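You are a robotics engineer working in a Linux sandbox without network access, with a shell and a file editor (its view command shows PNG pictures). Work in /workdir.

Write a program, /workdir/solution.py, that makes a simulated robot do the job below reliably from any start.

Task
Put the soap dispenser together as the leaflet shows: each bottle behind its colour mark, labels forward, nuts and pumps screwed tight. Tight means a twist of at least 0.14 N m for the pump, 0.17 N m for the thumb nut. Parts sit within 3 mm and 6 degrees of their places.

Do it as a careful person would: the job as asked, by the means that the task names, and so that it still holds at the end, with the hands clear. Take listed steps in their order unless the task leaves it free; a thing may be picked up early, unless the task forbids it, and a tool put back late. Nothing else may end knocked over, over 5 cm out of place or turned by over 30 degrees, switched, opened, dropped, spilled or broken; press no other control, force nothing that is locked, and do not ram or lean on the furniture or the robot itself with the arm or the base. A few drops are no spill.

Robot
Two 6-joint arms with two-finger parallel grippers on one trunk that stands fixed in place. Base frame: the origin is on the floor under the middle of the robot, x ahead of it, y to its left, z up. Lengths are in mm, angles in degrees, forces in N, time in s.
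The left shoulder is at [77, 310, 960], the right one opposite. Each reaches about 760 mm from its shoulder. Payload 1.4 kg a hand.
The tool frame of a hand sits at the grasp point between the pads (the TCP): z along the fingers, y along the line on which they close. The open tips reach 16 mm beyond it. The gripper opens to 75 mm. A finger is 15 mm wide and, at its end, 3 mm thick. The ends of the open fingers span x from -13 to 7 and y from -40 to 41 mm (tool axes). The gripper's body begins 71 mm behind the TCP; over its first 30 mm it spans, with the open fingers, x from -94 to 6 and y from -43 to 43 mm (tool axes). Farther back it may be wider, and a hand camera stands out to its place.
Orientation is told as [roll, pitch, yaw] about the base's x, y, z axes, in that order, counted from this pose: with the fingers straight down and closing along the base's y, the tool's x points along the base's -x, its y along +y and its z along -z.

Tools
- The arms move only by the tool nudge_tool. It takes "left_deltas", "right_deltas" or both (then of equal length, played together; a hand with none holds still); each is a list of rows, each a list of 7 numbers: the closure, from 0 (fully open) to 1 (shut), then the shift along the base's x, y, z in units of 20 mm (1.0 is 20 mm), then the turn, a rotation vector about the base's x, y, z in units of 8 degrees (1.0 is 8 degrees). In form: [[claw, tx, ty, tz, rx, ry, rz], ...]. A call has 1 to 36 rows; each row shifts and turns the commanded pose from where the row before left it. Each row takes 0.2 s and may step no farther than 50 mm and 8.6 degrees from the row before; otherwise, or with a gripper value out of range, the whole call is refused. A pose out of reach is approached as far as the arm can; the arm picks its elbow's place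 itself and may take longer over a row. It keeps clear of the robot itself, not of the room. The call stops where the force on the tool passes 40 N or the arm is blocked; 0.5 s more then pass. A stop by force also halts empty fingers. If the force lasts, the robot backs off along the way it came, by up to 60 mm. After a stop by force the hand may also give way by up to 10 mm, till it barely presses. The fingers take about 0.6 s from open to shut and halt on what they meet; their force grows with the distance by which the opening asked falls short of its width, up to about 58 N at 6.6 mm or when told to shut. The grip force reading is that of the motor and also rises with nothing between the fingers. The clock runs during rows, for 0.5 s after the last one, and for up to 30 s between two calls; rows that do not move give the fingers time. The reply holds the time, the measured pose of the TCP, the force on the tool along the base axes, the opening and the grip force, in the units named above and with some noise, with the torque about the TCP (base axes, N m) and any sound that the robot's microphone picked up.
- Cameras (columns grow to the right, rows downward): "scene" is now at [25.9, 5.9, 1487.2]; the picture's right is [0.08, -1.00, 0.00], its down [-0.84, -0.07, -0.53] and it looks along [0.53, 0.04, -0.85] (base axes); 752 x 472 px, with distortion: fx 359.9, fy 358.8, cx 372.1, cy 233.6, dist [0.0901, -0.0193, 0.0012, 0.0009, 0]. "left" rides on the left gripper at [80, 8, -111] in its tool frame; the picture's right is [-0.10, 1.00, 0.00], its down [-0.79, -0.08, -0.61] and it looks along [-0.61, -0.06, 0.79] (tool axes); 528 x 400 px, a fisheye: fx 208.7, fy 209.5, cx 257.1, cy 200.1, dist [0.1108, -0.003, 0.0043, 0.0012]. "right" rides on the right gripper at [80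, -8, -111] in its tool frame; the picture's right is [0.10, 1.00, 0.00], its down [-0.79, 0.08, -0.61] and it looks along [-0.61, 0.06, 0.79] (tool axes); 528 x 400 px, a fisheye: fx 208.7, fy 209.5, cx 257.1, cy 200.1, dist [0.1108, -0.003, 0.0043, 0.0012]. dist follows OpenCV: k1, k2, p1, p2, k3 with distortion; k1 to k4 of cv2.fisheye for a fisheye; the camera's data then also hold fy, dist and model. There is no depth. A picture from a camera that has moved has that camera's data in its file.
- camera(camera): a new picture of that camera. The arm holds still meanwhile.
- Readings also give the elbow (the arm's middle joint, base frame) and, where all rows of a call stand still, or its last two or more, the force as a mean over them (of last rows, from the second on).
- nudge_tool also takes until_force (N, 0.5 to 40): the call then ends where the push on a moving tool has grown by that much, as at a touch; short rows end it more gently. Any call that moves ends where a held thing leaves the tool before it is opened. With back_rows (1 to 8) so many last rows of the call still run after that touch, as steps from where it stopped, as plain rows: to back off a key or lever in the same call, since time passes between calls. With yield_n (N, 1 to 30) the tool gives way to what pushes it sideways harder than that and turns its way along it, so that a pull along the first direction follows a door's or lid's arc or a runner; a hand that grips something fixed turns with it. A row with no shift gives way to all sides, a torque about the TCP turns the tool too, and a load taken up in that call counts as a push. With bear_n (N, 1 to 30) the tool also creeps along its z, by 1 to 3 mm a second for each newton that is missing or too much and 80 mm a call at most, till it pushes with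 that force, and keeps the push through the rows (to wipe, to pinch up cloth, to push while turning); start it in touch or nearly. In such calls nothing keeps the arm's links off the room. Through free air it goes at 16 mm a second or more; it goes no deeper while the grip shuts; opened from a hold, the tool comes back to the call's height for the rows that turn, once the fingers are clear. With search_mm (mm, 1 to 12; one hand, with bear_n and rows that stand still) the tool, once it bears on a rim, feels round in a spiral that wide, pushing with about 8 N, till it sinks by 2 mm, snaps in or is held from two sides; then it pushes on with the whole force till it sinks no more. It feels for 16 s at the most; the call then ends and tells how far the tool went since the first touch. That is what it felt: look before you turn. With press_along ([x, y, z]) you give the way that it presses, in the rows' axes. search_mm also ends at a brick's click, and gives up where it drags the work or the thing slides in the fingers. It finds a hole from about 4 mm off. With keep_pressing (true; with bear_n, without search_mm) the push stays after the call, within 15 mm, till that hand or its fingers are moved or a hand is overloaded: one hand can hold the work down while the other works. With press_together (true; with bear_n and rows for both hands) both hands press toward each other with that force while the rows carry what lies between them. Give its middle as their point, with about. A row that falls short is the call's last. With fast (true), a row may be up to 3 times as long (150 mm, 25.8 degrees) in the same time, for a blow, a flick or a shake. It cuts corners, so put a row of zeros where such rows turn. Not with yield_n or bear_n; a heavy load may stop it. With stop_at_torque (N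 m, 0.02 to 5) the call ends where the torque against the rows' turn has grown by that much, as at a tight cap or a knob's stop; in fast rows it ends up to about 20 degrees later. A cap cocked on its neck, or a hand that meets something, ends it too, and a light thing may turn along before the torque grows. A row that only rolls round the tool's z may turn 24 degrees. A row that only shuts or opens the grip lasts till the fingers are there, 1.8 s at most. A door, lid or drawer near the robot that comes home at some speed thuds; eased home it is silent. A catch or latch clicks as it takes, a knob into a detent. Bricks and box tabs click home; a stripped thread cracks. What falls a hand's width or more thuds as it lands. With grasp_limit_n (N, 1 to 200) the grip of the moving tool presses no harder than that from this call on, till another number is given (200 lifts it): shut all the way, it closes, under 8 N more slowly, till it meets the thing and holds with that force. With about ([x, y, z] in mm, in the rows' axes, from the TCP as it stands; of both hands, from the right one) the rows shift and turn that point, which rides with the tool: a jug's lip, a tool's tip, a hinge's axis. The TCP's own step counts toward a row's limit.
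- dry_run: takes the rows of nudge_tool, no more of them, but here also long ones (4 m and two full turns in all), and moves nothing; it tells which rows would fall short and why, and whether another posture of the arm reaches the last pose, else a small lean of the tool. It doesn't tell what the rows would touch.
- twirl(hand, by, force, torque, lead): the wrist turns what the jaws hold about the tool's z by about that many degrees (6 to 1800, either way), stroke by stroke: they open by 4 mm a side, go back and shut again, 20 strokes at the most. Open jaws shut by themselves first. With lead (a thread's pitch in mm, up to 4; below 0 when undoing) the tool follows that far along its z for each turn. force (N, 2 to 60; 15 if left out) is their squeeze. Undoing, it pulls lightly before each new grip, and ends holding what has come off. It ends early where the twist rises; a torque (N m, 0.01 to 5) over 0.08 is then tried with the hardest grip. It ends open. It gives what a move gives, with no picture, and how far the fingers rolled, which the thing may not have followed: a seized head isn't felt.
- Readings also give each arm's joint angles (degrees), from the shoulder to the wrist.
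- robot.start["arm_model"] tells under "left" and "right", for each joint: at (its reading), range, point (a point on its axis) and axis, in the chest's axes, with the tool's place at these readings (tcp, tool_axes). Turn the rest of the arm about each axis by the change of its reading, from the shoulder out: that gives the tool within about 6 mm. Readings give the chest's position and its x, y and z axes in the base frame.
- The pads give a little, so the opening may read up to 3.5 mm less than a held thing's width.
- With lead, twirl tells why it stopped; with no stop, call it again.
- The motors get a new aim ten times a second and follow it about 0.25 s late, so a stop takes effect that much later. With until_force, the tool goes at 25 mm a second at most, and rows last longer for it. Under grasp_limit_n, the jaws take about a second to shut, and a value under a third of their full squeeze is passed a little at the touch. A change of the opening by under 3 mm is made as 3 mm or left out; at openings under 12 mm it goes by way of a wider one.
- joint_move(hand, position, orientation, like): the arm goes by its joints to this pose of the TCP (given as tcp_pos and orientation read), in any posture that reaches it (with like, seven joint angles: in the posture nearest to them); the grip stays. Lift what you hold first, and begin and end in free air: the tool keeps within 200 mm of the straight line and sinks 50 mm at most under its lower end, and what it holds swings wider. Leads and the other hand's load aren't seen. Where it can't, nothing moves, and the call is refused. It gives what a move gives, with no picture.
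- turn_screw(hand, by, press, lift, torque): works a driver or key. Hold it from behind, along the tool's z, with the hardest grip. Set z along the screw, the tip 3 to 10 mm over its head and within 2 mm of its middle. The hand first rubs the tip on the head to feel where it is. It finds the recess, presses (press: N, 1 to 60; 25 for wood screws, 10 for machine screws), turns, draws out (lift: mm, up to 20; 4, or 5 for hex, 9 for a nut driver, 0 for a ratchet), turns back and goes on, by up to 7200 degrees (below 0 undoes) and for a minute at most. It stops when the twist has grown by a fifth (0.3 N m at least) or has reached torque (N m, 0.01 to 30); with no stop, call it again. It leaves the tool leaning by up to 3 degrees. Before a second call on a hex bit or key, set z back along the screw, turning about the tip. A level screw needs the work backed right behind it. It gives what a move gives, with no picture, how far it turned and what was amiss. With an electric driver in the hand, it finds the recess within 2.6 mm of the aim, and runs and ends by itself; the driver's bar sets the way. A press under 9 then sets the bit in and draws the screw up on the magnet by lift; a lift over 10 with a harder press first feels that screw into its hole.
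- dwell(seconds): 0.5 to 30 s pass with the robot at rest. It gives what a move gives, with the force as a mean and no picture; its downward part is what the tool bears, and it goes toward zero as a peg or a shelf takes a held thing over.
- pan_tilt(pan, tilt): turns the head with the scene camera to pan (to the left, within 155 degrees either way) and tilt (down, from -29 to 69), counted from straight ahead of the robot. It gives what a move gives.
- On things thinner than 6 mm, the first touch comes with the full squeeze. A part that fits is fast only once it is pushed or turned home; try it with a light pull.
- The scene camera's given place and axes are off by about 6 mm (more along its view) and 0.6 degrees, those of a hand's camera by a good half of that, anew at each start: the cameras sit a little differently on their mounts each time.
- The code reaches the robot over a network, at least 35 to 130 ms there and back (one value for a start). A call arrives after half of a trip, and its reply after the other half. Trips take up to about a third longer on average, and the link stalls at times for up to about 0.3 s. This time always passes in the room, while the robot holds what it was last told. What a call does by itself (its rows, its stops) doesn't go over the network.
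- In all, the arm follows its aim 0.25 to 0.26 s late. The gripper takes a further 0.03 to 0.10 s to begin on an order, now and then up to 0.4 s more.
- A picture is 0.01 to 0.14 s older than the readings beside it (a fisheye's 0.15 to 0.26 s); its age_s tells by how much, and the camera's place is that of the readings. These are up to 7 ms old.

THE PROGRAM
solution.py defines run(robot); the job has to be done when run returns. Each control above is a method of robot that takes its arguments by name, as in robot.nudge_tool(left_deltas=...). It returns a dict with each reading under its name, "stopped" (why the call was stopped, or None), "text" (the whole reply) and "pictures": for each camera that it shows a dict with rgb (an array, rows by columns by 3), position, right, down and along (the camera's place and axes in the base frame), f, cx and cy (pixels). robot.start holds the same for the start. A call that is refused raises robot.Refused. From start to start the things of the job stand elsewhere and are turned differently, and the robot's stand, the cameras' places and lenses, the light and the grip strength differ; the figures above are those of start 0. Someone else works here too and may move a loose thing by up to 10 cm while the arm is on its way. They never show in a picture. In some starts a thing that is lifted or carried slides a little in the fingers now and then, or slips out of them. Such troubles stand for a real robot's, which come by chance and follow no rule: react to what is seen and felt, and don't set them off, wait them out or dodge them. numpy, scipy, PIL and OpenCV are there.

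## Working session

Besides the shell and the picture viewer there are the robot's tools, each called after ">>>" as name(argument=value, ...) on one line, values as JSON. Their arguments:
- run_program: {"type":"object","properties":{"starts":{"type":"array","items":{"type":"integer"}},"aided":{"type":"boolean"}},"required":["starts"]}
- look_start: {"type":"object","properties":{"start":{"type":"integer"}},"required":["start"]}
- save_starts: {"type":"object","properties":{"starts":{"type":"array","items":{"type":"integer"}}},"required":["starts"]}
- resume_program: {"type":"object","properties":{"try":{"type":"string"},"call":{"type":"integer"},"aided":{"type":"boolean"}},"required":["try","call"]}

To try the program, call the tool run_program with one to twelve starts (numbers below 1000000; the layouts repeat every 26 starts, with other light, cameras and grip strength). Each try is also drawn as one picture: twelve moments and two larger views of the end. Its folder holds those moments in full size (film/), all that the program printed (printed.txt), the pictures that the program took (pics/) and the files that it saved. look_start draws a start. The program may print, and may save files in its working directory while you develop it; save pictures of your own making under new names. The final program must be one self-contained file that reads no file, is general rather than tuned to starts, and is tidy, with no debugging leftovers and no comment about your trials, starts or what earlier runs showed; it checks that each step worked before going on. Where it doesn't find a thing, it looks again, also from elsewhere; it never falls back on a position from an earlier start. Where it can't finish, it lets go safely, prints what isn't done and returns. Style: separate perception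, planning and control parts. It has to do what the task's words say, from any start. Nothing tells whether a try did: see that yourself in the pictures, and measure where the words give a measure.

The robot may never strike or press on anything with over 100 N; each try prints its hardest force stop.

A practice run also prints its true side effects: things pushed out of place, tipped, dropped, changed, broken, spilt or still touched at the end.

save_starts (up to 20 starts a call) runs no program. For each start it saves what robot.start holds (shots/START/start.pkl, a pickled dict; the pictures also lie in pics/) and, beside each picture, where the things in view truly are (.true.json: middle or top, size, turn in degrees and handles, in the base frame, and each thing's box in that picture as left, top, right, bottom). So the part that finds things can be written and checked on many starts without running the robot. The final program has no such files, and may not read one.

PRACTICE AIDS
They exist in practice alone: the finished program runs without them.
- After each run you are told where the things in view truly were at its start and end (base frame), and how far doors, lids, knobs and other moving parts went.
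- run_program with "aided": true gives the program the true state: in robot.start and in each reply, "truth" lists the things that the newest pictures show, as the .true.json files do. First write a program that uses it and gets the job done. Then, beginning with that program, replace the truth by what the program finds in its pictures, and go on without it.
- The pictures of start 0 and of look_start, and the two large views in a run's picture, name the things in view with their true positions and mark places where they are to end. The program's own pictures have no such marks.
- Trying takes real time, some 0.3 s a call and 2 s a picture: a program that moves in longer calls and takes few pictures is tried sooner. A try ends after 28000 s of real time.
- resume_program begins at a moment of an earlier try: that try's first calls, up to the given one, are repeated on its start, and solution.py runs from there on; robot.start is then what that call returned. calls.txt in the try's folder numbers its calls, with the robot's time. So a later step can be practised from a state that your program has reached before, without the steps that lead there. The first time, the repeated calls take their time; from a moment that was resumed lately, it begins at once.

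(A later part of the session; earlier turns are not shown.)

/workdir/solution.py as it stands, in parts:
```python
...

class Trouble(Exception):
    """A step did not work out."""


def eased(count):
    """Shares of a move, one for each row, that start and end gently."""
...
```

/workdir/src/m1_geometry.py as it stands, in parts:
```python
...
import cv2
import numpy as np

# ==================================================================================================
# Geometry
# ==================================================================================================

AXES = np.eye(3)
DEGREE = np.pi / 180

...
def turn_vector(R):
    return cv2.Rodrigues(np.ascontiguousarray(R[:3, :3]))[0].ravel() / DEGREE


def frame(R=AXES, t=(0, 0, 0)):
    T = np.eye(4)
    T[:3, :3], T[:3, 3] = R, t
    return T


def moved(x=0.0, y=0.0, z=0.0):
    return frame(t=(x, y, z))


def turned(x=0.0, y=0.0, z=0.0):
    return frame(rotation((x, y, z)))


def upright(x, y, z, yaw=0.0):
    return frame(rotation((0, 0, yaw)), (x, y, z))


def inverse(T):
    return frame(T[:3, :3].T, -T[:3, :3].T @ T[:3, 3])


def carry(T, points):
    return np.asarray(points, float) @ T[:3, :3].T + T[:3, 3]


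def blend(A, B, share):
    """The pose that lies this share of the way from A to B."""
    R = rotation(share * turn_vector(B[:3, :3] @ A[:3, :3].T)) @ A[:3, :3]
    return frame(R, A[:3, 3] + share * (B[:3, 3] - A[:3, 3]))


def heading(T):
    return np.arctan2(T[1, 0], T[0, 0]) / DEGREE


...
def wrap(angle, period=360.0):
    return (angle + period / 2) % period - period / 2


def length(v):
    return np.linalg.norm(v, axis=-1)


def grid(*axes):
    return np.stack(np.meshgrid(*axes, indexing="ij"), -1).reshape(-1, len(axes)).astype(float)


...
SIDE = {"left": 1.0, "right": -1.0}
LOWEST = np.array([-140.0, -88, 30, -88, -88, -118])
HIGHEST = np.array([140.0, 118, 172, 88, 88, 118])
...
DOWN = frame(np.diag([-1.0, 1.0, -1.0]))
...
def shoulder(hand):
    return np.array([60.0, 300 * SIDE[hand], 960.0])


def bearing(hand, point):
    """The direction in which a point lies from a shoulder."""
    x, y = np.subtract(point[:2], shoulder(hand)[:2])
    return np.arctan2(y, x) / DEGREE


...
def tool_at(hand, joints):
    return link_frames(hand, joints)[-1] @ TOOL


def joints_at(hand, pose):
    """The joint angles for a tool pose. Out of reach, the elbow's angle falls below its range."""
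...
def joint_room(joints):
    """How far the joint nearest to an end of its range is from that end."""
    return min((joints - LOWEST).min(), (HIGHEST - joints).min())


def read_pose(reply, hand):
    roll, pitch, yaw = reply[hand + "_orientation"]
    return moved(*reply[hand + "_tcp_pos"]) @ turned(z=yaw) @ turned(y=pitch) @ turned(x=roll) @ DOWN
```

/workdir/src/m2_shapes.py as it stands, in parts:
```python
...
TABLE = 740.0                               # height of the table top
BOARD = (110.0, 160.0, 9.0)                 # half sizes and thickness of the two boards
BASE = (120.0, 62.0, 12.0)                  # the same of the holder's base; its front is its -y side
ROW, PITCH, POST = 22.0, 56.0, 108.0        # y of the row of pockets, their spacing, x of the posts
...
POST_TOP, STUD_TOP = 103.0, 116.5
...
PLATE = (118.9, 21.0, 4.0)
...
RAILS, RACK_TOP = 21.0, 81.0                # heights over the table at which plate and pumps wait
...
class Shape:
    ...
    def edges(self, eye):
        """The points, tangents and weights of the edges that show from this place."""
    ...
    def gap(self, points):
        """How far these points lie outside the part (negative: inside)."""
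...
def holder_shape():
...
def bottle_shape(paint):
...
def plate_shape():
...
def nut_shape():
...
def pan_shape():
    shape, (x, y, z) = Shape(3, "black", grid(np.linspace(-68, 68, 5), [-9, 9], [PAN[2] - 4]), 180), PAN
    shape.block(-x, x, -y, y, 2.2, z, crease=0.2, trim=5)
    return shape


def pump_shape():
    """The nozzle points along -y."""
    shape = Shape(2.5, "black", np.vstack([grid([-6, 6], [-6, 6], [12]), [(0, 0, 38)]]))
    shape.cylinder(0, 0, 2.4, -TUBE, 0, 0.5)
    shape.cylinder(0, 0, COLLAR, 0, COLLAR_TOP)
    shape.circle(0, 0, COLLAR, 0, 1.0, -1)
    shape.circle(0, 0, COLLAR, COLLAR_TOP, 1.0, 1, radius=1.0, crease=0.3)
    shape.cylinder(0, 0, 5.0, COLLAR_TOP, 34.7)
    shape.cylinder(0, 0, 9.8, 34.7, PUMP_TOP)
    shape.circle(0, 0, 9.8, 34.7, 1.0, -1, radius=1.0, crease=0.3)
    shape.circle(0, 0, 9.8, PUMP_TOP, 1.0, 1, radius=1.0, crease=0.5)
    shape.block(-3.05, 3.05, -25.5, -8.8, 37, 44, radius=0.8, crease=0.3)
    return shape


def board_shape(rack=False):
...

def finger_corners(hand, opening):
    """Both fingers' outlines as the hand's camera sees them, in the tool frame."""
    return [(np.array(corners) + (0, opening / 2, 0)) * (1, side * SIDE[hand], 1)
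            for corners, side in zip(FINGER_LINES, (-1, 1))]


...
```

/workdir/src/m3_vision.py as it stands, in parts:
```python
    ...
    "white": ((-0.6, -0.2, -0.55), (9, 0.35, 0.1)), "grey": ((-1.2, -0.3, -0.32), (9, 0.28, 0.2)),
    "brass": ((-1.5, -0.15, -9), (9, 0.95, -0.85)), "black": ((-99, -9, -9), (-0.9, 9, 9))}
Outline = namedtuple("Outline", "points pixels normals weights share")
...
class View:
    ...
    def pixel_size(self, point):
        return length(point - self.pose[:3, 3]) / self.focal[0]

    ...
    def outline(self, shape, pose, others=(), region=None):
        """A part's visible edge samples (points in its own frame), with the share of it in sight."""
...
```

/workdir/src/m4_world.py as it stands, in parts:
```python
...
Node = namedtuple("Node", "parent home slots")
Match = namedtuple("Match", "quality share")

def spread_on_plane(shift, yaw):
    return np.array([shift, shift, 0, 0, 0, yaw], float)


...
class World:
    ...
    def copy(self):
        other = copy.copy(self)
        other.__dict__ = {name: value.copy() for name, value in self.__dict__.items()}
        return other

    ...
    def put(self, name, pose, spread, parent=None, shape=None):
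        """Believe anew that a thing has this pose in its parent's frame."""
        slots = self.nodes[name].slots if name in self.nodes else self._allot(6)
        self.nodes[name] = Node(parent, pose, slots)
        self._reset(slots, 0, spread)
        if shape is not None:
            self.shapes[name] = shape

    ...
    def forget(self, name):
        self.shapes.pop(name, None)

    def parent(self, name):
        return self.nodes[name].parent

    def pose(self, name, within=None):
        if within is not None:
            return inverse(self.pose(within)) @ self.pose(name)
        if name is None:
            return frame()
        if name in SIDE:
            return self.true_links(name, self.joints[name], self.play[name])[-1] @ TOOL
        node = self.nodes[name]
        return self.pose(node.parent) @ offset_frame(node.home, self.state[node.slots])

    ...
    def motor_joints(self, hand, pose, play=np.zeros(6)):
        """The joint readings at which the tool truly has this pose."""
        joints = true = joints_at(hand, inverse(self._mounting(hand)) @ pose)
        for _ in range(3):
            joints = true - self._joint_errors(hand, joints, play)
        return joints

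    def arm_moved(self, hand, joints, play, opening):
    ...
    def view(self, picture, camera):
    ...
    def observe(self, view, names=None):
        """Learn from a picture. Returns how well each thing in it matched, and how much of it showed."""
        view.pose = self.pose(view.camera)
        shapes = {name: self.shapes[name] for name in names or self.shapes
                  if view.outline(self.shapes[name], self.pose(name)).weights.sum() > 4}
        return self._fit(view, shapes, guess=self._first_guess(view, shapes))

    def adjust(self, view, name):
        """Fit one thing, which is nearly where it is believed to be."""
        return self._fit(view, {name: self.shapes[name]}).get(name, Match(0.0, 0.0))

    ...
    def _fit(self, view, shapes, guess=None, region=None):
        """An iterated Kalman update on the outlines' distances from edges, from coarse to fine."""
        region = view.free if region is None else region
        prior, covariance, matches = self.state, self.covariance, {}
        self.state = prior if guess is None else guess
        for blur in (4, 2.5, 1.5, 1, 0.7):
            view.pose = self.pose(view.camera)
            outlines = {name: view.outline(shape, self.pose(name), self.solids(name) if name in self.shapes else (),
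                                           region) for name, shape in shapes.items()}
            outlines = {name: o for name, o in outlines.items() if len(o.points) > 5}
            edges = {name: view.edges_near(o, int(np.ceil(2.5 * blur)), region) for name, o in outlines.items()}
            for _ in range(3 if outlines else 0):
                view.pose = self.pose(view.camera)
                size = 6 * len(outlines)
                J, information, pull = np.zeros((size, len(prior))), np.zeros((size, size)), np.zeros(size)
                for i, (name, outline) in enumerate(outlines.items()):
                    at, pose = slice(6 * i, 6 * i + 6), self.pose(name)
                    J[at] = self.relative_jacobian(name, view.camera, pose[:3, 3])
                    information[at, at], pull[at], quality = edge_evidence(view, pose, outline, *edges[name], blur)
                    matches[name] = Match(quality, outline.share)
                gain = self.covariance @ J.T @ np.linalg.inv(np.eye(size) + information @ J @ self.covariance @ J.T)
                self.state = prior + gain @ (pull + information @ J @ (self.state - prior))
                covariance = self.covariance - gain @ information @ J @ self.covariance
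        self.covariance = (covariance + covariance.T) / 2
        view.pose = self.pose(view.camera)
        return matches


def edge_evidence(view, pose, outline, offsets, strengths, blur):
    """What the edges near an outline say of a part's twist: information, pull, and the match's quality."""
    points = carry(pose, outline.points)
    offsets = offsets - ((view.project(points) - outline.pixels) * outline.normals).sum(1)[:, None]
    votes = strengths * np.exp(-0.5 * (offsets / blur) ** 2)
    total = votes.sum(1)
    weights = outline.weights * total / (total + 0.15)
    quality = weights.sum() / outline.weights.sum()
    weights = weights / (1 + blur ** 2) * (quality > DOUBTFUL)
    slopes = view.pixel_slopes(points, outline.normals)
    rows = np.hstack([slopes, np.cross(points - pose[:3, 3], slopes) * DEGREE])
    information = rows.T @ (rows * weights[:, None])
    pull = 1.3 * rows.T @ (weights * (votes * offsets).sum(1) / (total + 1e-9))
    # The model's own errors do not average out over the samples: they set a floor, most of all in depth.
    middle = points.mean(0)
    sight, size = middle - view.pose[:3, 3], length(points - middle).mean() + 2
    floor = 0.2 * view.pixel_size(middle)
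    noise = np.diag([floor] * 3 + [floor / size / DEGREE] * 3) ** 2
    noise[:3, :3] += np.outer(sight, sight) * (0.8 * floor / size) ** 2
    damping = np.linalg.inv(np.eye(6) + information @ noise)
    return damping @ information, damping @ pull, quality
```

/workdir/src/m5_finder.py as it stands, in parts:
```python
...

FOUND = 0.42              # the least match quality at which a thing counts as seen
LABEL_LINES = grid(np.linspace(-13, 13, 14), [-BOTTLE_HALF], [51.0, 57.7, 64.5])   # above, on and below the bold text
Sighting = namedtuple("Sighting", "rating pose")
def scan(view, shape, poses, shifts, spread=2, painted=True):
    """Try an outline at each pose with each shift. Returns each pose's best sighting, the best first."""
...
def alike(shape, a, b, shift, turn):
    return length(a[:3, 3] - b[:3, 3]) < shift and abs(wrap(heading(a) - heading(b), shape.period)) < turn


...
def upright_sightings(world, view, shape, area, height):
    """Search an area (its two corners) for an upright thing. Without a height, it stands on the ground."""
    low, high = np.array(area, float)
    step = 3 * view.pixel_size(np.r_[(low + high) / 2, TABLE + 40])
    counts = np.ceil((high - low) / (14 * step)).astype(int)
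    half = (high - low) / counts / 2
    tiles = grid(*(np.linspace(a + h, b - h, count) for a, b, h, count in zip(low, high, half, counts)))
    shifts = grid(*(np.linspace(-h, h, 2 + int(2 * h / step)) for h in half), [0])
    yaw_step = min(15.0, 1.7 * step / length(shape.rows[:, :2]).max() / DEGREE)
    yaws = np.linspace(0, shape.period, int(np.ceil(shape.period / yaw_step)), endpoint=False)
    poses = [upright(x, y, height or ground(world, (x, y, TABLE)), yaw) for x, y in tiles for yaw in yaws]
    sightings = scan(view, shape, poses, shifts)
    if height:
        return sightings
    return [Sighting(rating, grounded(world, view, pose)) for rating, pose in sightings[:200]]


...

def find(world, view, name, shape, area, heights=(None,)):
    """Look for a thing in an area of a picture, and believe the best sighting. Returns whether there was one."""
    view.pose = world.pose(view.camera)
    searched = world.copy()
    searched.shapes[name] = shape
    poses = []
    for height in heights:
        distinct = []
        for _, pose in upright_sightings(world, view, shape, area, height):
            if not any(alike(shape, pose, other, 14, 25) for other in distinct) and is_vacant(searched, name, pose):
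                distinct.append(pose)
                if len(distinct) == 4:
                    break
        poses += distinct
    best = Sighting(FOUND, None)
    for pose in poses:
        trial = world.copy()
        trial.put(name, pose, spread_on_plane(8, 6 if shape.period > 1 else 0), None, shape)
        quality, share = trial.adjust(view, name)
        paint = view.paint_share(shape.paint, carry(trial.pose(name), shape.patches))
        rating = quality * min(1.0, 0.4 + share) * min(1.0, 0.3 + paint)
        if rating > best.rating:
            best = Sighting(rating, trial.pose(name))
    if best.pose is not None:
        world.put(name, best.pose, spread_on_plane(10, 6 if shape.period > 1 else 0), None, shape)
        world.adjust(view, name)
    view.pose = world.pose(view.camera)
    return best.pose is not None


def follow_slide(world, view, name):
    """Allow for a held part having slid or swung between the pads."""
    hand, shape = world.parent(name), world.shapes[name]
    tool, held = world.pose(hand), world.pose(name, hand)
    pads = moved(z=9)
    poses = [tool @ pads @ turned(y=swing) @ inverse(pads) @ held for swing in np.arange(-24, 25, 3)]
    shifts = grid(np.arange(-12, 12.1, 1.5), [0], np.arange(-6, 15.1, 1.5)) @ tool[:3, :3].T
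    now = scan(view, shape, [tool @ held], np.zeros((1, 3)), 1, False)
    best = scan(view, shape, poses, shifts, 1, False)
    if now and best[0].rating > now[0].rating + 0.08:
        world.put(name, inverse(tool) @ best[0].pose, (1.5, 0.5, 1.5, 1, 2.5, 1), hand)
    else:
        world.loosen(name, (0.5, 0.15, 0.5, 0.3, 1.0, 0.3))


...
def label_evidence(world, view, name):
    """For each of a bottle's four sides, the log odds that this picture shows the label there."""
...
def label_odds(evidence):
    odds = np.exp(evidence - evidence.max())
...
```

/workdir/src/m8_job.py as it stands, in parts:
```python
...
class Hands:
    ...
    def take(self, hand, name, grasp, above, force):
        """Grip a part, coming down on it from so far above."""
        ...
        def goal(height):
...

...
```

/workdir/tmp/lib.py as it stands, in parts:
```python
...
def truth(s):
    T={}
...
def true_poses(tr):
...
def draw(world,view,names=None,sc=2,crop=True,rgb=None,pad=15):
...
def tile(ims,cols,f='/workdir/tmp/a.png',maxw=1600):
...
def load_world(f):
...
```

View /workdir/tmp/a.png

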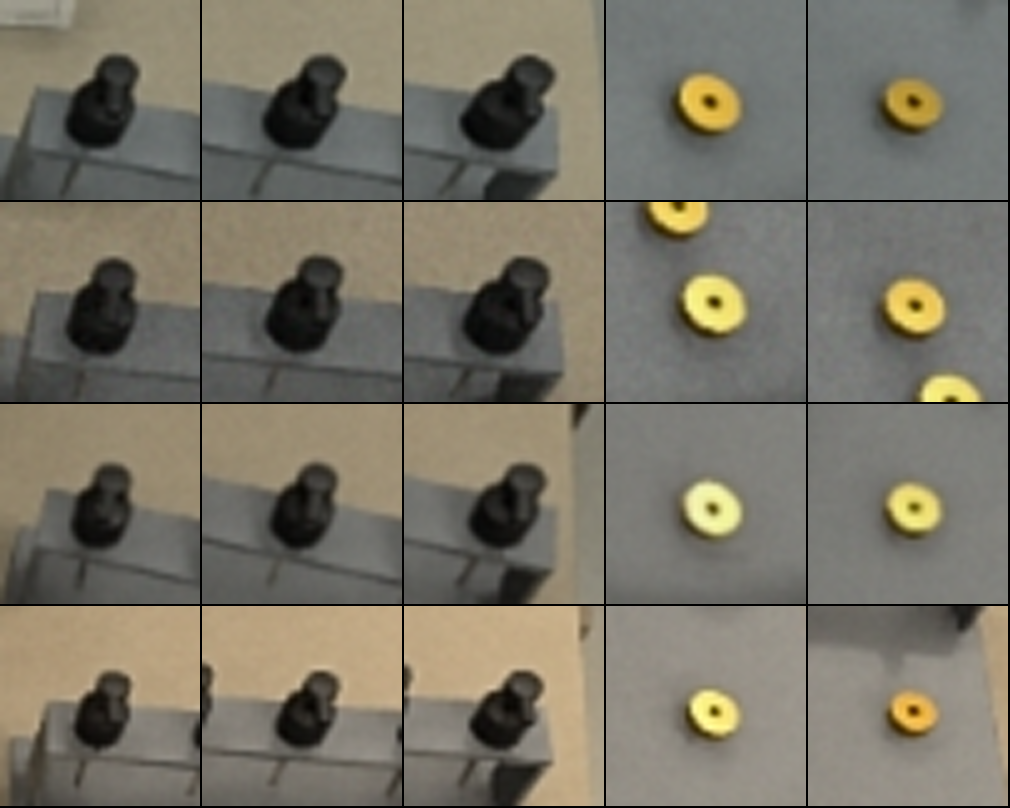

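```bash
cd /workdir; export OMP_NUM_THREADS=1; python3 - <<'E'
import re
def sub(f,a,b):
    s=open(f).read();assert s.count(a)==1,(f,a,s.count(a));open(f,'w').write(s.replace(a,b))
sub('src/m5_finder.py','''    step = 3 * view.pixel_size(np.r_[(low + high) / 2, TABLE + 40])
    counts = np.ceil((high - low) / (14 * step)).astype(int)
''','''    step, size = 3 * view.pixel_size(np.r_[(low + high) / 2, TABLE + 40]), length(shape.rows[:, :2]).max()
    counts = np.ceil((high - low) / min(14 * step, 2 * size)).astype(int)
''')
sub('src/m5_finder.py','1.7 * step / length(shape.rows[:, :2]).max() / DEGREE','1.7 * step / size / DEGREE')
sub('src/m3_vision.py','"brass": ((-1.5, -0.15, -9), (9, 0.95, -0.85)), "black": ((-99, -9, -9), (-0.9, 9, 9))}','"brass": ((-1.5, -0.15, -9), (9, 0.95, -0.6)), "black": ((-99, -9, -9), (-0.8, 9, 9))}')
sub('src/m2_shapes.py','np.vstack([grid([-6, 6], [-6, 6], [12]), [(0, 0, 38)]])','grid([-6, 6], [-6, 6], [6, 12])')
sub('src/m4_world.py','Match = namedtuple("Match", "quality share")','Match = namedtuple("Match", "quality share weakest")')
sub('src/m4_world.py','Match(0.0, 0.0)','Match(0.0, 0.0, 0.0)')
sub('src/m4_world.py','''                    information[at, at], pull[at], quality = edge_evidence(view, pose, outline, *edges[name], blur)
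                    matches[name] = Match(quality, outline.share)
''','''                    information[at, at], pull[at], matches[name] = edge_evidence(view, pose, outline, *edges[name], blur)
''')
sub('src/m4_world.py','''    quality = weights.sum() / outline.weights.sum()
''','''    quality = weights.sum() / outline.weights.sum()
    met, whole = (outline.normals.T * w @ outline.normals + 0.01 * np.eye(2) for w in (weights, outline.weights))
    match = Match(quality, outline.share, np.linalg.eigvals(np.linalg.solve(whole, met)).real.min())
''')
sub('src/m4_world.py','damping @ pull, quality','damping @ pull, match')
sub('src/m5_finder.py','quality, share = trial.adjust(view, name)','quality, share, _ = trial.adjust(view, name)')
E
python3 tmp/t3.py 26 28 30 32 34 36 > tmp/t3a.txt 2>&1 & python3 tmp/t3.py 27 29 31 33 35 37 > tmp/t3b.txt 2>&1; wait; grep -h -e MISS -e BAD tmp/t3a.txt tmp/t3b.txt; cut -c1-8 tmp/t3a.txt | tr '\n' ' '
cat > tmp/t5.py <<'E'
exec(open('/workdir/tmp/lib.py').read())
for s in map(int,sys.argv[1:]):
    st,views,tr=pickle.load(open(f'/workdir/runs/022_start{s}/views.pkl','rb'));W=load_world(f'/workdir/tmp/w{s}.pkl');P=true_poses(truth(s));ev={n:np.zeros(4) for n in W.shapes if n.endswith('bottle')};ims=[]
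    for c,pic,j,p,o in views:
        if c in SIDE: W.arm_moved(c,j[c],p[c],o[c])
        v=W.view(pic,c);m=W.observe(v);out=[]
        for n in ev: ev[n]+=label_evidence(W,v,n)*(1 if c in SIDE else .5)
        if c=='right':
            for n in ('pump 1','pump 2','pump 3'):
                r=scan(v,W.shapes[n],[W.pose(n)@turned(z=a) for a in range(0,360,8)],grid([-1,0,1],[-1,0,1],[0]),1,False)
                e=[wrap(heading(x.pose)-heading(P['pump 1'])) for x in r];out.append('%d(%.2f)'%(e[0],r[0].rating-[x.rating for x,a in zip(r,e) if abs(wrap(a-e[0]))>25][0]))
        if c in SIDE: print(s,c,' '.join('%s%s %d/%d'%(n[:2],n[-1],100*q.quality,100*q.weakest) for n,q in m.items() if q.share>.4),*out);ims.append(draw(W,v,crop=False,sc=1))
    print('   labels',[('%.2f'%label_odds(e).max(),int(wrap(heading(W.pose(n))+90*e.argmax()-heading(P[n])))) for n,e in ev.items()])
    tile(ims,4,f'/workdir/tmp/s{s}.jpg',2200)
E
python3 tmp/t5.py 26 28 30 32 34 36 > tmp/t3a.txt 2>&1 & python3 tmp/t5.py 27 29 31 33 35 37 > tmp/t3b.txt 2>&1; wait; cat tmp/t3a.txt; grep -v left tmp/t3b.txt | sed 's/right.*pu3 [0-9/]*//'
```

```text
29 23s hor 73; pud 75; bod 70; ore 75; gre 74; pan 85; ple 86; whe 59 BAD 570/0; nu1 79; nu2 77; pu1 72; pu2 69; pu3 67
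26 27s h 28 28s h 30 25s h 32 30s h 34 25s h 36 16s h 26 left hor 65/64 ore 75/69 gre 70/65
26 left hor 72/64 bod 75/71 ore 73/71 gre 63/58 pan 79/55
26 right hor 71/69 pud 80/75 ple 85/85 nu1 79/78 nu2 82/79 pu1 71/66 pu2 74/71 pu3 70/65 0(0.02) 18(0.02) -6(0.02)
26 right hor 72/70 pud 79/74 ple 86/86 nu1 82/79 nu2 85/85 pu1 65/63 pu2 67/62 pu3 73/68 0(0.02) 1(0.05) 1(0.03)
   labels [('0.99', 0), ('0.33', -179), ('0.33', -179)]
28 left hor 73/72 bod 84/84 ore 78/74 gre 77/74
28 left hor 80/76 bod 77/76 ore 78/77 gre 77/73 pan 83/83
28 right hor 70/67 pud 80/75 ple 84/84 nu1 78/75 nu2 72/66 pu1 70/64 pu2 70/67 pu3 71/65 -31(0.00) -6(0.01) 5(0.00)
28 right hor 68/66 pud 77/75 ple 86/86 nu1 78/76 nu2 82/80 pu1 66/64 pu2 65/60 pu3 72/69 0(0.03) -6(0.02) 2(0.03)
   labels [('1.00', 0), ('0.33', -179), ('0.25', 88)]
30 left hor 74/73 bod 82/80 ore 78/76 gre 81/80 pan 80/79
30 left hor 80/77 bod 80/79 ore 76/74 gre 73/68 pan 83/83
30 right hor 74/73 pud 81/77 ple 85/85 nu1 81/78 nu2 81/80 pu1 71/64 pu2 70/67 pu3 71/65 11(0.02) 3(0.01) -2(0.03)
30 right pud 79/77 ple 85/85 nu1 83/81 nu2 82/81 pu1 66/64 pu2 65/60 pu3 72/68 3(0.07) 3(0.03) 3(0.02)
   labels [('1.00', 0), ('0.33', 179), ('0.25', 88)]
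32 left hor 74/73 bod 82/80 ore 75/71 gre 82/80 whe 78/78
32 left hor 73/71 bod 79/77 ore 71/70 gre 68/63 pan 70/66
32 right hor 73/70 pud 81/77 ple 84/84 nu1 80/77 nu2 75/74 pu1 71/65 pu2 70/65 pu3 69/67 -30(0.01) -8(0.02) -13(0.00)
32 right hor 73/72 pud 78/74 ple 86/86 nu1 80/78 nu2 84/82 pu1 64/59 pu2 74/72 pu3 62/58 1(0.07) -4(0.03) -5(0.01)
   labels [('1.00', 0), ('0.33', 179), ('0.33', 178)]
34 left hor 73/70 bod 81/79 ore 79/77 gre 72/68
34 left hor 76/72 bod 81/79 ore 77/77 gre 77/73 pan 84/82 whe 75/72 pu3 70/68
34 right hor 70/67 pud 81/78 ple 85/84 nu1 78/74 nu2 84/82 pu1 70/65 pu2 73/66 pu3 71/68 -2(0.02) 1(0.02) -3(0.01)
34 right hor 74/72 pud 78/76 ple 86/86 nu1 82/82 nu2 83/81 pu1 73/70 pu2 64/61 pu3 66/61 -4(0.03) 1(0.06) -11(0.02)
   labels [('0.99', 0), ('0.92', 0), ('0.99', -2)]
36 left hor 67/64 bod 82/80 ore 74/72 gre 77/73 ple 80/80 whe 72/69
36 left hor 72/71 bod 78/74 ore 74/73 gre 75/70 pan 83/83 whe 76/74
36 right pud 78/73 ple 85/85 nu1 79/75 nu2 81/79 pu1 69/64 pu2 63/54 pu3 71/68 -7(0.01) -69(0.00) 2(0.02)
36 right pud 78/76 ple 85/85 nu1 81/78 nu2 85/84 pu1 73/70 pu2 65/62 pu3 68/62 1(0.02) 3(0.03) 73(0.00)
   labels [('1.00', 0), ('0.36', 179), ('0.96', -1)]
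27  -12(0.02) -6(0.01) 0(0.01)
27  2(0.03) -6(0.02) 0(0.05)
   labels [('1.00', 0), ('1.00', -1), ('0.80', -2)]
29  -12(0.01) 0(0.00) -6(0.03)
29  -3(0.04) -2(0.05) -6(0.01)
   labels [('1.00', 0), ('0.33', 179), ('0.36', 89)]
31  -1(0.01) -30(0.00) -8(0.00)
31  -4(0.02) 1(0.07) 0(0.01)
   labels [('1.00', 0), ('0.33', 179), ('0.31', -179)]
33  -47(0.01) 5(0.00) 13(0.03)
33  2(0.03) 5(0.01) -3(0.05)
   labels [('1.00', 0), ('0.33', 178), ('0.33', -89)]
35  149(0.01) 1(0.01) 18(0.02)
35  -2(0.05) 1(0.01) 3(0.07)
   labels [('1.00', 0), ('0.36', 179), ('0.33', -89)]
37  28(0.01) 1(0.03) -11(0.01)
37  3(0.05) -7(0.02) 2(0.03)
   labels [('0.94', 1), ('0.33', -89), ('0.47', 0)]
```

```bash
cd /workdir; cp -r src tmp/src_old2; python3 - <<'E'
def sub(f,a,b):
    s=open(f).read();assert s.count(a)==1,(f,a,s.count(a));open(f,'w').write(s.replace(a,b))
sub('src/m1_geometry.py','''import numpy as np

''','''import numpy as np


class Trouble(Exception):
    """A step did not work out."""


''')
sub('src/m1_geometry.py','''def heading(T):''','''def about(point, T):
    """A turn made about a point instead of the origin."""
    return moved(*point) @ T @ inverse(moved(*point))


def heading(T):''')
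sub('src/m6_arm.py','''class Trouble(Exception):
    """A step did not work out."""


''','')
# finder
sub('src/m5_finder.py','FOUND = 0.42              # the least match quality at which a thing counts as seen','''FOUND = 0.5               # the least rating at which a thing counts as found
IN_PLACE = 0.36           # a thing whose outline matches less than this in some direction has gone
WORK_AREA = ((180, -460), (660, 680))''')
sub('src/m5_finder.py','''def find(world, view, name, shape, area, heights=(None,)):
    """Look for a thing in an area of a picture, and believe the best sighting. Returns whether there was one."""''','''def find(world, view, name, shape, area, heights, refuted):
    """Look for a thing in an area of a picture, and believe the best sighting. Returns whether there was one.

    Poses at which a closer look did not show it come last.
    """''')
sub('src/m5_finder.py','len(distinct) == 4','len(distinct) == 6')
sub('src/m5_finder.py','best = Sighting(FOUND, None)','best = Sighting(0.0, None)')
sub('src/m5_finder.py','''        if rating > best.rating:
            best = Sighting(rating, trial.pose(name))
''','''        if rating > FOUND:
            rating *= 0.5 ** any(alike(shape, trial.pose(name), other, 12, 15) for other in refuted)
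            best = max(best, Sighting(rating, trial.pose(name)), key=lambda sighting: sighting.rating)
''')
sub('src/m5_finder.py','poses = [tool @ pads @ turned(y=swing) @ inverse(pads) @ held for','poses = [tool @ about((0, 0, 9), turned(y=swing)) @ held for')
sub('src/m5_finder.py','    pads = moved(z=9)\n','')
open('src/m5_finder.py','a').write('''class Watch:
    """Takes the pictures, and keeps the world and what is known of the labels up to date."""

    def __init__(self, robot, world):
        self.robot, self.world = robot, world
        self.labels = {name: np.zeros(4) for name in MARKS}
        self.refuted = {name: [] for name in THINGS}
        self.blanks = {hand: world.copy().view(robot.start["pictures"][hand], hand) for hand in SIDE}

    def picture(self, camera):
        return self.world.view(self.robot.camera(camera=camera)["pictures"][camera], camera)

    def imagine(self, hand, tool):
        """The view that a hand's camera would have from a tool pose."""
        view = copy.copy(self.blanks[hand])
        view.pose = tool @ self.world.pose(hand + " camera", hand)
        return view

    def learn(self, view):
        """Learn from a picture. Returns the things that it does not show where they were believed to be."""
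        world = self.world
        before = world.state, world.covariance
        matches = world.observe(view)
        gone = [name for name, match in matches.items() if match.share > 0.3 and match.weakest < IN_PLACE]
        if gone and len(gone) < len(matches):
            world.state, world.covariance = before
            world.observe(view, [name for name in matches if name not in gone])
        elif gone:
            world.state, world.covariance = before
        for name in MARKS:
            if name in matches and matches[name].weakest > FOUND:
                weight = 0.5 if view.camera == "scene camera" else 1.0
                self.labels[name] = np.clip(self.labels[name] + weight * label_evidence(world, view, name), -8, 8)
        return gone

    def see(self, hand, *expected):
        """Look with a hand's camera. The expected things have to be where they were believed to be."""
        view, held = self.picture(hand), self.world.held(hand)
        if held:
            follow_slide(self.world, view, held)
        for name in self.learn(view):
            if name in expected:
                self.refuted[name].append(self.world.pose(name))
                raise Trouble(f"the {name} is not where it was")
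        return view

    def search(self, view, name, area=WORK_AREA):
        """Find a thing anew."""
        world, (shape, heights) = self.world, THINGS[name]
        if not find(world, view, name, shape, area, heights, self.refuted[name]):
            return False
        if name in MARKS:
            self.labels[name] = np.zeros(4)
        if name in PUMPS and "pump board" in world.shapes:
            pose = upright(*world.pose(name)[:3, 3], heading(world.pose("pump board")))
            world.put(name, pose, spread_on_plane(6, 3))
            world.adjust(view, name)
        return True

    def survey(self):
        """Check all loose things with the head camera, and search for those that are not where they were."""
        world, view = self.world, self.picture("scene")
        for name in self.learn(view):
            if world.parent(name) is None:
                world.forget(name)
        for name in THINGS:
            if name not in world.shapes:
                self.search(view, name)
        self.learn(view)


''')
sub('src/m2_shapes.py','''def finger_corners(hand, opening):''','''MARKS = {"orange bottle": -PITCH, "green bottle": PITCH, "white bottle": 0.0}     # x of each colour mark
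NUTS, PUMPS = ("first nut", "second nut"), ("first pump", "second pump", "third pump")
THINGS = {                # the shape of each thing and the heights at which it may stand (None: on the ground)
    "holder": (holder_shape(), (TABLE,)),
    "pump board": (board_shape(rack=True), (TABLE,)),
    "bottle board": (board_shape(), (TABLE,)),
    "plate": (plate_shape(), (TABLE + RAILS, None)),
    "pan": (pan_shape(), (None,)),
    **{name: (pump_shape(), (TABLE + RACK_TOP,)) for name in PUMPS},
    **{name: (bottle_shape(name.split()[0]), (None,)) for name in MARKS},
    **{name: (nut_shape(), (None,)) for name in NUTS}}


def finger_corners(hand, opening):''')
sub('src/m4_world.py','''    def pose(self, name, within=None):''','''    def held(self, hand):
        return next((name for name in self.shapes if self.parent(name) == hand), None)

    def pose(self, name, within=None):''')
E
cat > src/m6_arm.py <<'E'
# ==================================================================================================
# Control: one arm
# ==================================================================================================

FULL_OPENING = 75.0
TRAVEL_STEP = np.array([4.0, 4, 4, 6, 6, 8])      # degrees of each joint in one row
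BACKSWING = np.array([0.9, 0.9, 0.9, 0.9, 1.2, 1.2])
FRICTION = np.array([[-0.45, -1.3, -0.85, -0.55, -0.55, -0.53], [0.45, 0.9, 0.6, 0.55, 0.55, 0.53]])


def eased(count):
    """Shares of a move, one for each row, that start and end gently."""
    t = np.arange(1, count + 1) / count
    return 0.4 * t + 0.6 * t * t * (3 - 2 * t)


def joint_line(start, end):
    count = max(2, int(np.ceil((abs(end - start) / TRAVEL_STEP).max())))
    return [start + (end - start) * share for share in eased(count)]


def straight_line(start, end, step):
    span = max(length(end[:3, 3] - start[:3, 3]), 2.5 * length(turn_vector(inverse(start) @ end)))
    return [blend(start, end, share) for share in eased(max(2, int(np.ceil(span / step))))]


class Arm:
    """One arm. It is sent to true poses; the world model turns them into motor angles.

    A joint stops short of its command by its friction, so each command leads by what that joint
    was last seen to trail in that direction.
    """

    def __init__(self, robot, world, hand):
        self.robot, self.world, self.hand = robot, world, hand
        self.reply = robot.start
        self.command = read_pose(robot.start, hand)
        self.aim = self.joints.copy()
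        self.way = np.ones(6)
        self.trail = FRICTION.copy()
        self.closure = 0.0

    @property
    def joints(self):
        return self.world.joints[self.hand]

    @property
    def pose(self):
        return self.world.pose(self.hand)

    @property
    def opening(self):
        return self.reply[self.hand + "_gripper_width"]

    @property
    def twist(self):
        """The torque (N m) against a clockwise turn about the vertical."""
        return self.reply[self.hand + "_wrist_torque"][2]

    def _send(self, commands, rest, play, **options):
        """Play commanded joint angles, one row each unless a step is too long for a row."""
        rows = []
        for joints in commands:
            pose = tool_at(self.hand, np.clip(joints, LOWEST - 1, HIGHEST + 1))
            shift, turn = pose[:3, 3] - self.command[:3, 3], turn_vector(pose[:3, :3] @ self.command[:3, :3].T)
            count = 1 + int(max(length(shift) / 49, length(turn) / 8.5))
            rows += [[self.closure, *(shift / 20 / count).tolist(), *(turn / 8 / count).tolist()]] * count
            self.command = pose
        rows += [[self.closure] + [0.0] * 6] * rest
        for first in range(0, len(rows), 36):
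            self.reply = self.robot.nudge_tool(**{self.hand + "_deltas": rows[first:first + 36]}, **options)
            reading = read_pose(self.reply, self.hand)
            self.world.arm_moved(self.hand, joints_at(self.hand, reading), play, self.opening)
            if self.reply["stopped"]:
                self.command, self.aim = reading, self.joints.copy()
                raise Trouble(f"the {self.hand} arm was stopped: {self.reply['stopped']}")

    def _follow(self, path, free):
        """Go through these motor angles. In free air, learn from where the joints end."""
        play, commands, run = self.world.play[self.hand], [], np.zeros(6)
        for joints in path:
            onward = (joints - self.aim) * self.way
            step = self.way * np.where(onward > -0.1, np.maximum(onward, 0), onward)
            run = np.where(step * self.way < 0, 0, run) + abs(step)
            self.way = np.where(step * self.way < 0, -self.way, self.way)
            self.aim = self.aim + step
            play = np.clip(play + step / 0.2, -1, 1)
            commands.append(self.aim + self.trail[(self.way > 0).astype(int), range(6)])
        self._send(commands, 2, play)
        if free:
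            lag = np.clip(self.aim - self.joints, -1, 1)
            self.trail[(self.way > 0).astype(int), range(6)] += 0.6 * (run > 0.6) * lag

    def _motor_joints(self, pose, play=np.zeros(6)):
        joints = self.world.motor_joints(self.hand, pose, play)
        if joint_room(joints) < min(-2, joint_room(self.joints) - 2):
            raise Trouble(f"a pose is out of the {self.hand} arm's reach")
        return joints

    def move(self, poses, free=True):
        self._follow([self._motor_joints(pose) for pose in poses], free)

    def slide(self, start, end, step=5.0, free=True):
        self.move(straight_line(start, end, step), free)

    def withdraw(self, shift):
        """Move by this shift, or as much of it as is within reach."""
        poses = straight_line(self.pose, moved(*shift) @ self.pose, 9.0)
        rooms = [joint_room(self.world.motor_joints(self.hand, pose)) for pose in poses]
        self.move([pose for pose, room in zip(poses, np.minimum.accumulate(rooms)) if room > 0], free=False)

    def settle(self, pose):
        """Come to a pose from a little above it, with every joint moving, so that none is left stuck."""
        way = self._motor_joints(pose) - self.world.motor_joints(self.hand, moved(z=12) @ pose)
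        way = np.where(abs(way) > 0.25, np.sign(way), (1, 1, 1, 1, -1, 1)) * np.maximum(abs(way), BACKSWING)
        end = self._motor_joints(pose, np.sign(way))
        self._follow(joint_line(self.aim, end - way) + [end - way * share for share in np.linspace(1, 0, 5)], True)

    def relax(self):
        """Stop pushing on what the hand touches."""
        self._follow(joint_line(self.aim, self.joints), False)

    def open(self, opening):
        closure = float(np.clip(1 - opening / FULL_OPENING, 0, 1))
        if closure != self.closure:
            self.closure = closure
            self._send([], 3, self.world.play[self.hand])

    def shut(self, force):
        self.closure = 1.0
        self._send([], 3, self.world.play[self.hand], grasp_limit_n=force)


E
cat > src/m7_plan.py <<'E'
# ==================================================================================================
# Planning: grasps, routes, views and the holder's place
# ==================================================================================================

FINGER_SECTIONS = ((16, -6, 2.5), (6, -14, 4), (-4, -23, 5.5), (-14, -32, 7), (-28, -44, 13),
                   (-44, -60, 20), (-62, -78, 25))        # z, least x and thickness of a finger
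GOOD_CLEARANCE = 25.0
JAW_ROOM = 18.0           # how much wider than a part the fingers open for it

# How a kind of part is handled. A grip is a point and a yaw in the part's frame, and a lean to the
# side. The pads bear so far beyond the TCP. The hand lines up so far above the grip, lifts the part
# by so much, and opens so wide to let go.
Kind = namedtuple("Kind", "grips tilts pad width force above lift release")
KINDS = {
    "holder": Kind([((0, ROW - 27, 30), yaw, 0) for yaw in (0, 180)]
                   + [((x, ROW, 30), yaw, 0) for x in (-PITCH / 2, PITCH / 2) for yaw in (90, 270)],
                   range(0, 31, 10), 8, 5.0, 200, 20, 22, 23),
    "bottle": Kind([((0, 0, 105), yaw, 0) for yaw in range(0, 360, 15)], range(0, 41, 8), 6, 21.6, 30, 28, 35, 40),
    "plate": Kind([((0, 0, 2), yaw, 0) for yaw in (0, 180)], range(0, 41, 5), 11, 42.0, 40, 16, 40, 55),
    "nut": Kind([((0, 0, 11.5), yaw, 0) for yaw in range(0, 360, 30)], range(0, 41, 10), 9, 24.0, 40, 18, 40, 42),
    "pump": Kind([((0, 0, 13), yaw, 0) for yaw in (90, 270, 75, 105, 255, 285)], range(10, 46, 5),
                 10, 29.6, 35, 25, 72, 46),
    "pan": Kind([((0, 0, 11), yaw, side) for side in (0, -16, 16) for yaw in (0, 180)], range(-10, 31, 10),
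                11, 40.0, 25, 22, 40, 48)}

# A screwed part's pitch, and its height in the holder when tight. It is turned by a grip so far up,
# in steps no larger than the chunk near the end. For the way back the open hand rises by so much.
Thread = namedtuple("Thread", "pitch seat grip pad tilts chunk rise")
THREADS = {"nut": Thread(1.0, POST_TOP + PLATE[2], 11.5, 9, (0, 10, 20), 25, 0),
           "pump": Thread(3.3, 109.7, 15, 12, (10, 15, 20), 13, 38)}

Way = namedtuple("Way", "seat poses cost")    # where a part is to end, and the poses that lead there
Plan = namedtuple("Plan", "hand grasp square way")    # the tool in the part's frame before and after the grip shuts
Strokes = namedtuple("Strokes", "hand tilt first last")


def kind_of(name):
    return KINDS[name.split()[-1]]


def hand_points(opening):
    """Points on the fingers, the gripper's body and the camera, in the tool frame."""
    fingers = [(x, side * (opening / 2 + out), z) for z, least, thick in FINGER_SECTIONS for side in (-1, 1)
               for x in np.linspace(least, 8, 2 + (8 - least) // 14)
               for out in (0, np.interp(x, (least, -6), (min(thick, 3 - z / 6), thick)) if least < -6 else thick)]
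    return np.vstack([fingers, grid(np.linspace(-94, 6, 9), np.linspace(-45, 45, 7), [-71, -86, -101, -140]),
                      grid([30, 45, 60, 75, 90, 104], [-28, -14, 0, 14, 28], [-92, -135])])


def part_points(shape):
    return shape.rows[::1 + len(shape.rows) // 80, :3]


def clearance(points, solids):
    """The least distance of these points from the table and the things on it."""
    least = points[:, 2].min() - TABLE
    for shape, pose in solids:
        local = carry(inverse(pose), points)
        low, high = shape.rows[:, :3].min(0) - GOOD_CLEARANCE, shape.rows[:, :3].max(0) + GOOD_CLEARANCE
        local = local[((local > low) & (local < high)).all(1)]
        if len(local):
            least = min(least, shape.gap(local).min())
    return least


def comfort(world, hand, tools, points, solids):
    """How well an arm can take these tool poses: 0 at best, minus infinity if out of reach or blocked."""
    room = 15.0
    for tool in tools:
        room = min(room, joint_room(world.motor_joints(hand, tool)))
        if room < 2:
            return -np.inf
    at_tips = points[:, 2] > -20
    body, tips = (clearance(np.vstack([carry(tool, some) for tool in tools]), solids)
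                  for some in (points[~at_tips], points[at_tips]))
    if body < 1 or tips < -6:
        return -np.inf
    return room - 15 + min(body - 15, 0) + min(tips - 3, 0)


def grasp_pose(point, yaw, tilt, pad):
    """The tool pose that has its pads, so far beyond the TCP, on this point.

    The fingers close along y turned by the yaw. They tilt about that line, so the pads stay upright.
    """
    return upright(*point, yaw) @ turned(y=-tilt) @ DOWN @ moved(z=-pad)


def choose_grasp(world, name, ways):
    """The hand, the grasp and the way that suit both the place where a part is and where it is to go."""
    kind, pose, solids, others = kind_of(name), world.pose(name), world.solids(), world.solids(name)
    taking, leaving = hand_points(kind.width + JAW_ROOM), hand_points(kind.release)
    ways = [way for way in ways if name == "holder"
            or clearance(carry(way.poses[0], part_points(world.shapes[name])), others) > 6]
    takes = []
    for hand in SIDE:
        for point, yaw, side in kind.grips:
            for tilt in kind.tilts:
                square = grasp_pose(point, yaw, tilt, kind.pad)
                grasp = about(point, turned(x=side)) @ square
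                tools = [moved(z=z) @ pose @ grasp for z in (max(kind.lift, kind.above + 15), 0)]
                rating = comfort(world, hand, tools, taking, solids) - 0.15 * abs(tilt) - abs(side)
                takes.append((rating, hand, grasp, square))
    best, plan = -np.inf, None
    for rating, hand, grasp, square in sorted(takes, key=lambda take: -take[0]):
        for way in ways:
            if rating - way.cost > best + 1:
                total = rating - way.cost + comfort(world, hand, [T @ square for T in way.poses], leaving, others)
                if total > best:
                    best, plan = total, Plan(hand, grasp, square, way)
    if plan is None:
        raise Trouble(f"no hand can take the {name} to its place")
    return plan


def choose_strokes(world, name):
    """The hand, tilt and range of yaws that give the longest strokes round a screwed part."""
    thread, others = THREADS[name.split()[-1]], world.solids(name)
    middle, points = world.pose(name)[:3, 3], hand_points(kind_of(name).release)
    heights = (middle[2] + thread.grip + max(thread.rise, 20), TABLE + thread.seat + thread.grip)
    best, strokes = 0.0, None
    for hand in SIDE:
        for tilt in thread.tilts:
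            run = []
            for yaw in bearing(hand, middle) + np.arange(-130, 131, 5):
                tools = [grasp_pose((*middle[:2], z), yaw, tilt, thread.pad) for z in heights]
                run = run + [yaw] if comfort(world, hand, tools, points, others) > -22 else []
                if run and run[-1] - run[0] - 1.5 * tilt > best:
                    best, strokes = run[-1] - run[0] - 1.5 * tilt, Strokes(hand, tilt, run[-1], run[0])
    if strokes is None:
        raise Trouble(f"no hand can turn the {name}")
    return strokes


def to_polar(hand, pose):
    """A tool pose as radius, bearing and height about the shoulder, and yaw against that bearing, pitch and roll."""
    R, way = pose @ DOWN, bearing(hand, pose[:3, 3])
    return np.array([length(pose[:2, 3] - shoulder(hand)[:2]), way, pose[2, 3], wrap(heading(R) - way),
                     -np.arcsin(R[2, 0]) / DEGREE, np.arctan2(R[2, 1], R[2, 2]) / DEGREE])


def from_polar(hand, polar):
    radius, way, z, yaw, pitch, roll = polar
    return (upright(*shoulder(hand)[:2], z, way) @ upright(radius, 0, 0, yaw)
            @ turned(y=pitch) @ turned(x=roll) @ DOWN)


def polar_line(a, b, step):
    span = max(length(np.r_[b[0] - a[0], (b[1] - a[1]) * 7, b[2] - a[2]]), 4 * abs(b[3:] - a[3:]).max())
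    return [a + (b - a) * share for share in eased(1 + int(span / step))]


def parking_pose(hand):
    return from_polar(hand, (290, 62 * SIDE[hand], 985, 0, -12, 0))


def plan_route(world, hand, goal):
    """Tool poses, one for each row, that lead up from where the hand is, across, and down to the goal."""
    held, points = world.held(hand), hand_points(world.openings[hand])
    if held:
        points = np.vstack([points, carry(world.pose(held, hand), part_points(world.shapes[held]))])
    solids = world.solids(held)
    ends = [to_polar(hand, world.pose(hand)), to_polar(hand, goal)]
    needed = min(1.5, joint_room(world.joints[hand]) - 1)

    def reachable(polar):
        return joint_room(world.motor_joints(hand, from_polar(hand, polar))) > needed

    def raised(polar, z):
        while polar[2] + 1 < z and reachable(polar + min(10, z - polar[2]) * np.eye(6)[2]):
            polar = polar + min(10, z - polar[2]) * np.eye(6)[2]
        return polar

    def rate(stops):
        line = stops[:1] + [polar for a, b in zip(stops, stops[1:]) for polar in polar_line(a, b, 14)]
        if not all(map(reachable, line[1:-1])):
            return -np.inf
        return clearance(np.vstack([carry(from_polar(hand, polar), points) for polar in line]), solids)

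    lowest = max(ends[0][2], ends[1][2])
    levels = [(z, raised(ends[0], z), raised(ends[1], z)) for z in lowest + np.arange(0, max(20, 1030 - lowest), 20)]
    enough = min(GOOD_CLEARANCE, *(rate([end]) for end in levels[-1][1:])) - 2

    def choices():
        for _, a, b in levels:
            yield [a, b]
        chance = np.random.default_rng(0)
        for _ in range(150):
            z, a, b = levels[chance.integers(len(levels))]
            middle = a + (b - a) * chance.uniform(0.1, 0.9, 6)
            middle[:3] = middle[0] + chance.uniform(-110, 30), middle[1] + chance.uniform(-15, 15), z
            yield [a, middle, b]

    best, stops = -np.inf, None
    for choice in choices():
        rating = rate(choice)
        if rating > best + 1:
            best, stops = rating, choice
        if best > enough:
            break
    if best < min(3, enough):
        raise Trouble(f"there is no clear way for the {hand} arm")
    stops = [ends[0], *stops, ends[1]]
    return [from_polar(hand, polar) for a, b in zip(stops, stops[1:]) if abs(a - b).max() > 0.01
            for polar in polar_line(a, b, 22)]


def viewing_pose(hand, point, tilt, spin):
    """A tool pose at this point, with the fingers tilted away from the shoulder and spun about their length."""
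    return upright(*point, bearing(hand, point)) @ turned(y=-tilt) @ turned(z=spin) @ DOWN


def choose_view(watch, hand, place, worth):
    """The tool pose near a place whose view is worth most. It stays on the near side of the farthest part."""
    world = watch.world
    farthest = max(pose[0, 3] for _, pose in world.solids())
    points = grid(place[0] + np.arange(-160, 81, 60), place[1] + np.arange(-140, 141, 70), [880, 940])
    tools = [viewing_pose(hand, point, tilt, spin) for point in points[points[:, 0] < farthest]
             for tilt in (0, 20) for spin in (0, -50, 50, -100, 100)]
    tools = [tool for tool in tools if joint_room(joints_at(hand, tool)) > 10]
    worths = np.array([worth(watch.imagine(hand, tool)) for tool in tools])
    for i in np.argsort(-worths, kind="stable"):
        if worths[i] > 0 and clearance(carry(tools[i], hand_points(FULL_OPENING)), world.solids()) > 22:
            return tools[i]
    return None


def spots(places, points):
    """Where points of the holder would lie for each of many places (x, y, yaw)."""
    cos, sin = np.cos(places[:, 2:] * DEGREE), np.sin(places[:, 2:] * DEGREE)
    x, y = np.transpose(points)
    return np.stack([places[:, :1] + cos * x - sin * y, places[:, 1:2] + sin * x + cos * y], -1)


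def reach_margin(places):
    """By how much each place of the holder is within reach of both arms.

    The left arm has to turn upright over the necks and studs. The right arm has to reach them with
    its hand tilted, and it holds the plate best where that points at its shoulder.
    """
    row = spots(places, grid([-POST, -PITCH, 0, PITCH, POST], [ROW]))
    rays = row - shoulder("right")[:2]
    left, right = length(row - shoulder("left")[:2]), length(rays)
    askew = abs(wrap(np.arctan2(rays[:, 2, 1], rays[:, 2, 0]) / DEGREE - places[:, 2], 180))
    return np.min([560 - right[:, 1:4].max(1), 590 - right.max(1), 595 - askew - right[:, 2],
                   450 - left[:, 1:4].max(1), 490 - left.max(1), left.min(1) - 220], 0)


def choose_holder_place(world):
    """The nearest pose of the holder that both arms reach well, on the free table between the boards."""
    pose = world.pose("holder")
    here = np.array([*pose[:2, 3], heading(pose)])
    rim = np.vstack([grid(np.linspace(-1, 1, 9), [-1, 1]), grid([-1, 1], [-0.5, 0, 0.5])]) * BASE[:2]
    others = [name for name in world.shapes if name != "holder" and world.parent(name) is None]

    def gaps(places):
        points = np.pad(spots(places, rim).reshape(-1, 2), ((0, 0), (0, 1)))
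        each = [world.shapes[name].gap(carry(inverse(world.pose(name)), points) * (1, 1, 0) + (0, 0, 4))
                for name in others]
        return np.min(each, 0).reshape(len(places), -1).min(1)

    corners = [carry(world.pose(name), grid([-1, 1], [-1, 1], [0]) * BOARD)[:, :2] for name in others
               if name.endswith("board")]
    hull = cv2.convexHull(np.vstack(corners + [spots(here[None], rim)[0]]).astype(np.float32))[:, 0]
    sides = np.roll(hull, -1, 0) - hull
    inward = sides[:, ::-1] * (-1, 1) / length(sides)[:, None]
    places = here + grid(np.arange(-200, 101, 10), np.arange(-140, 141, 10), np.arange(-90, 91, 6))
    effort = length(places[:, :2] - here[:2]) + 2 * abs(places[:, 2] - here[2])
    ratings = np.minimum(reach_margin(places), 15) - 0.03 * effort
    ratings[(spots(places, rim) @ inward.T - (hull * inward).sum(1)).min((1, 2)) < -15] = -np.inf
    tight = min(8, gaps(here[None])[0] - 2)
    for some in np.array_split(places[np.argsort(-ratings)[:np.isfinite(ratings).sum()]], 200):
        free = gaps(some) > 12
        for share in (0.2, 0.4, 0.6, 0.8):
            free &= gaps(here + (some - here) * share) > tight
        if free.any():
            x, y, yaw = some[free.argmax()]
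            return upright(x, y, TABLE, yaw)
    return pose


E
```

```text
(no output)
```

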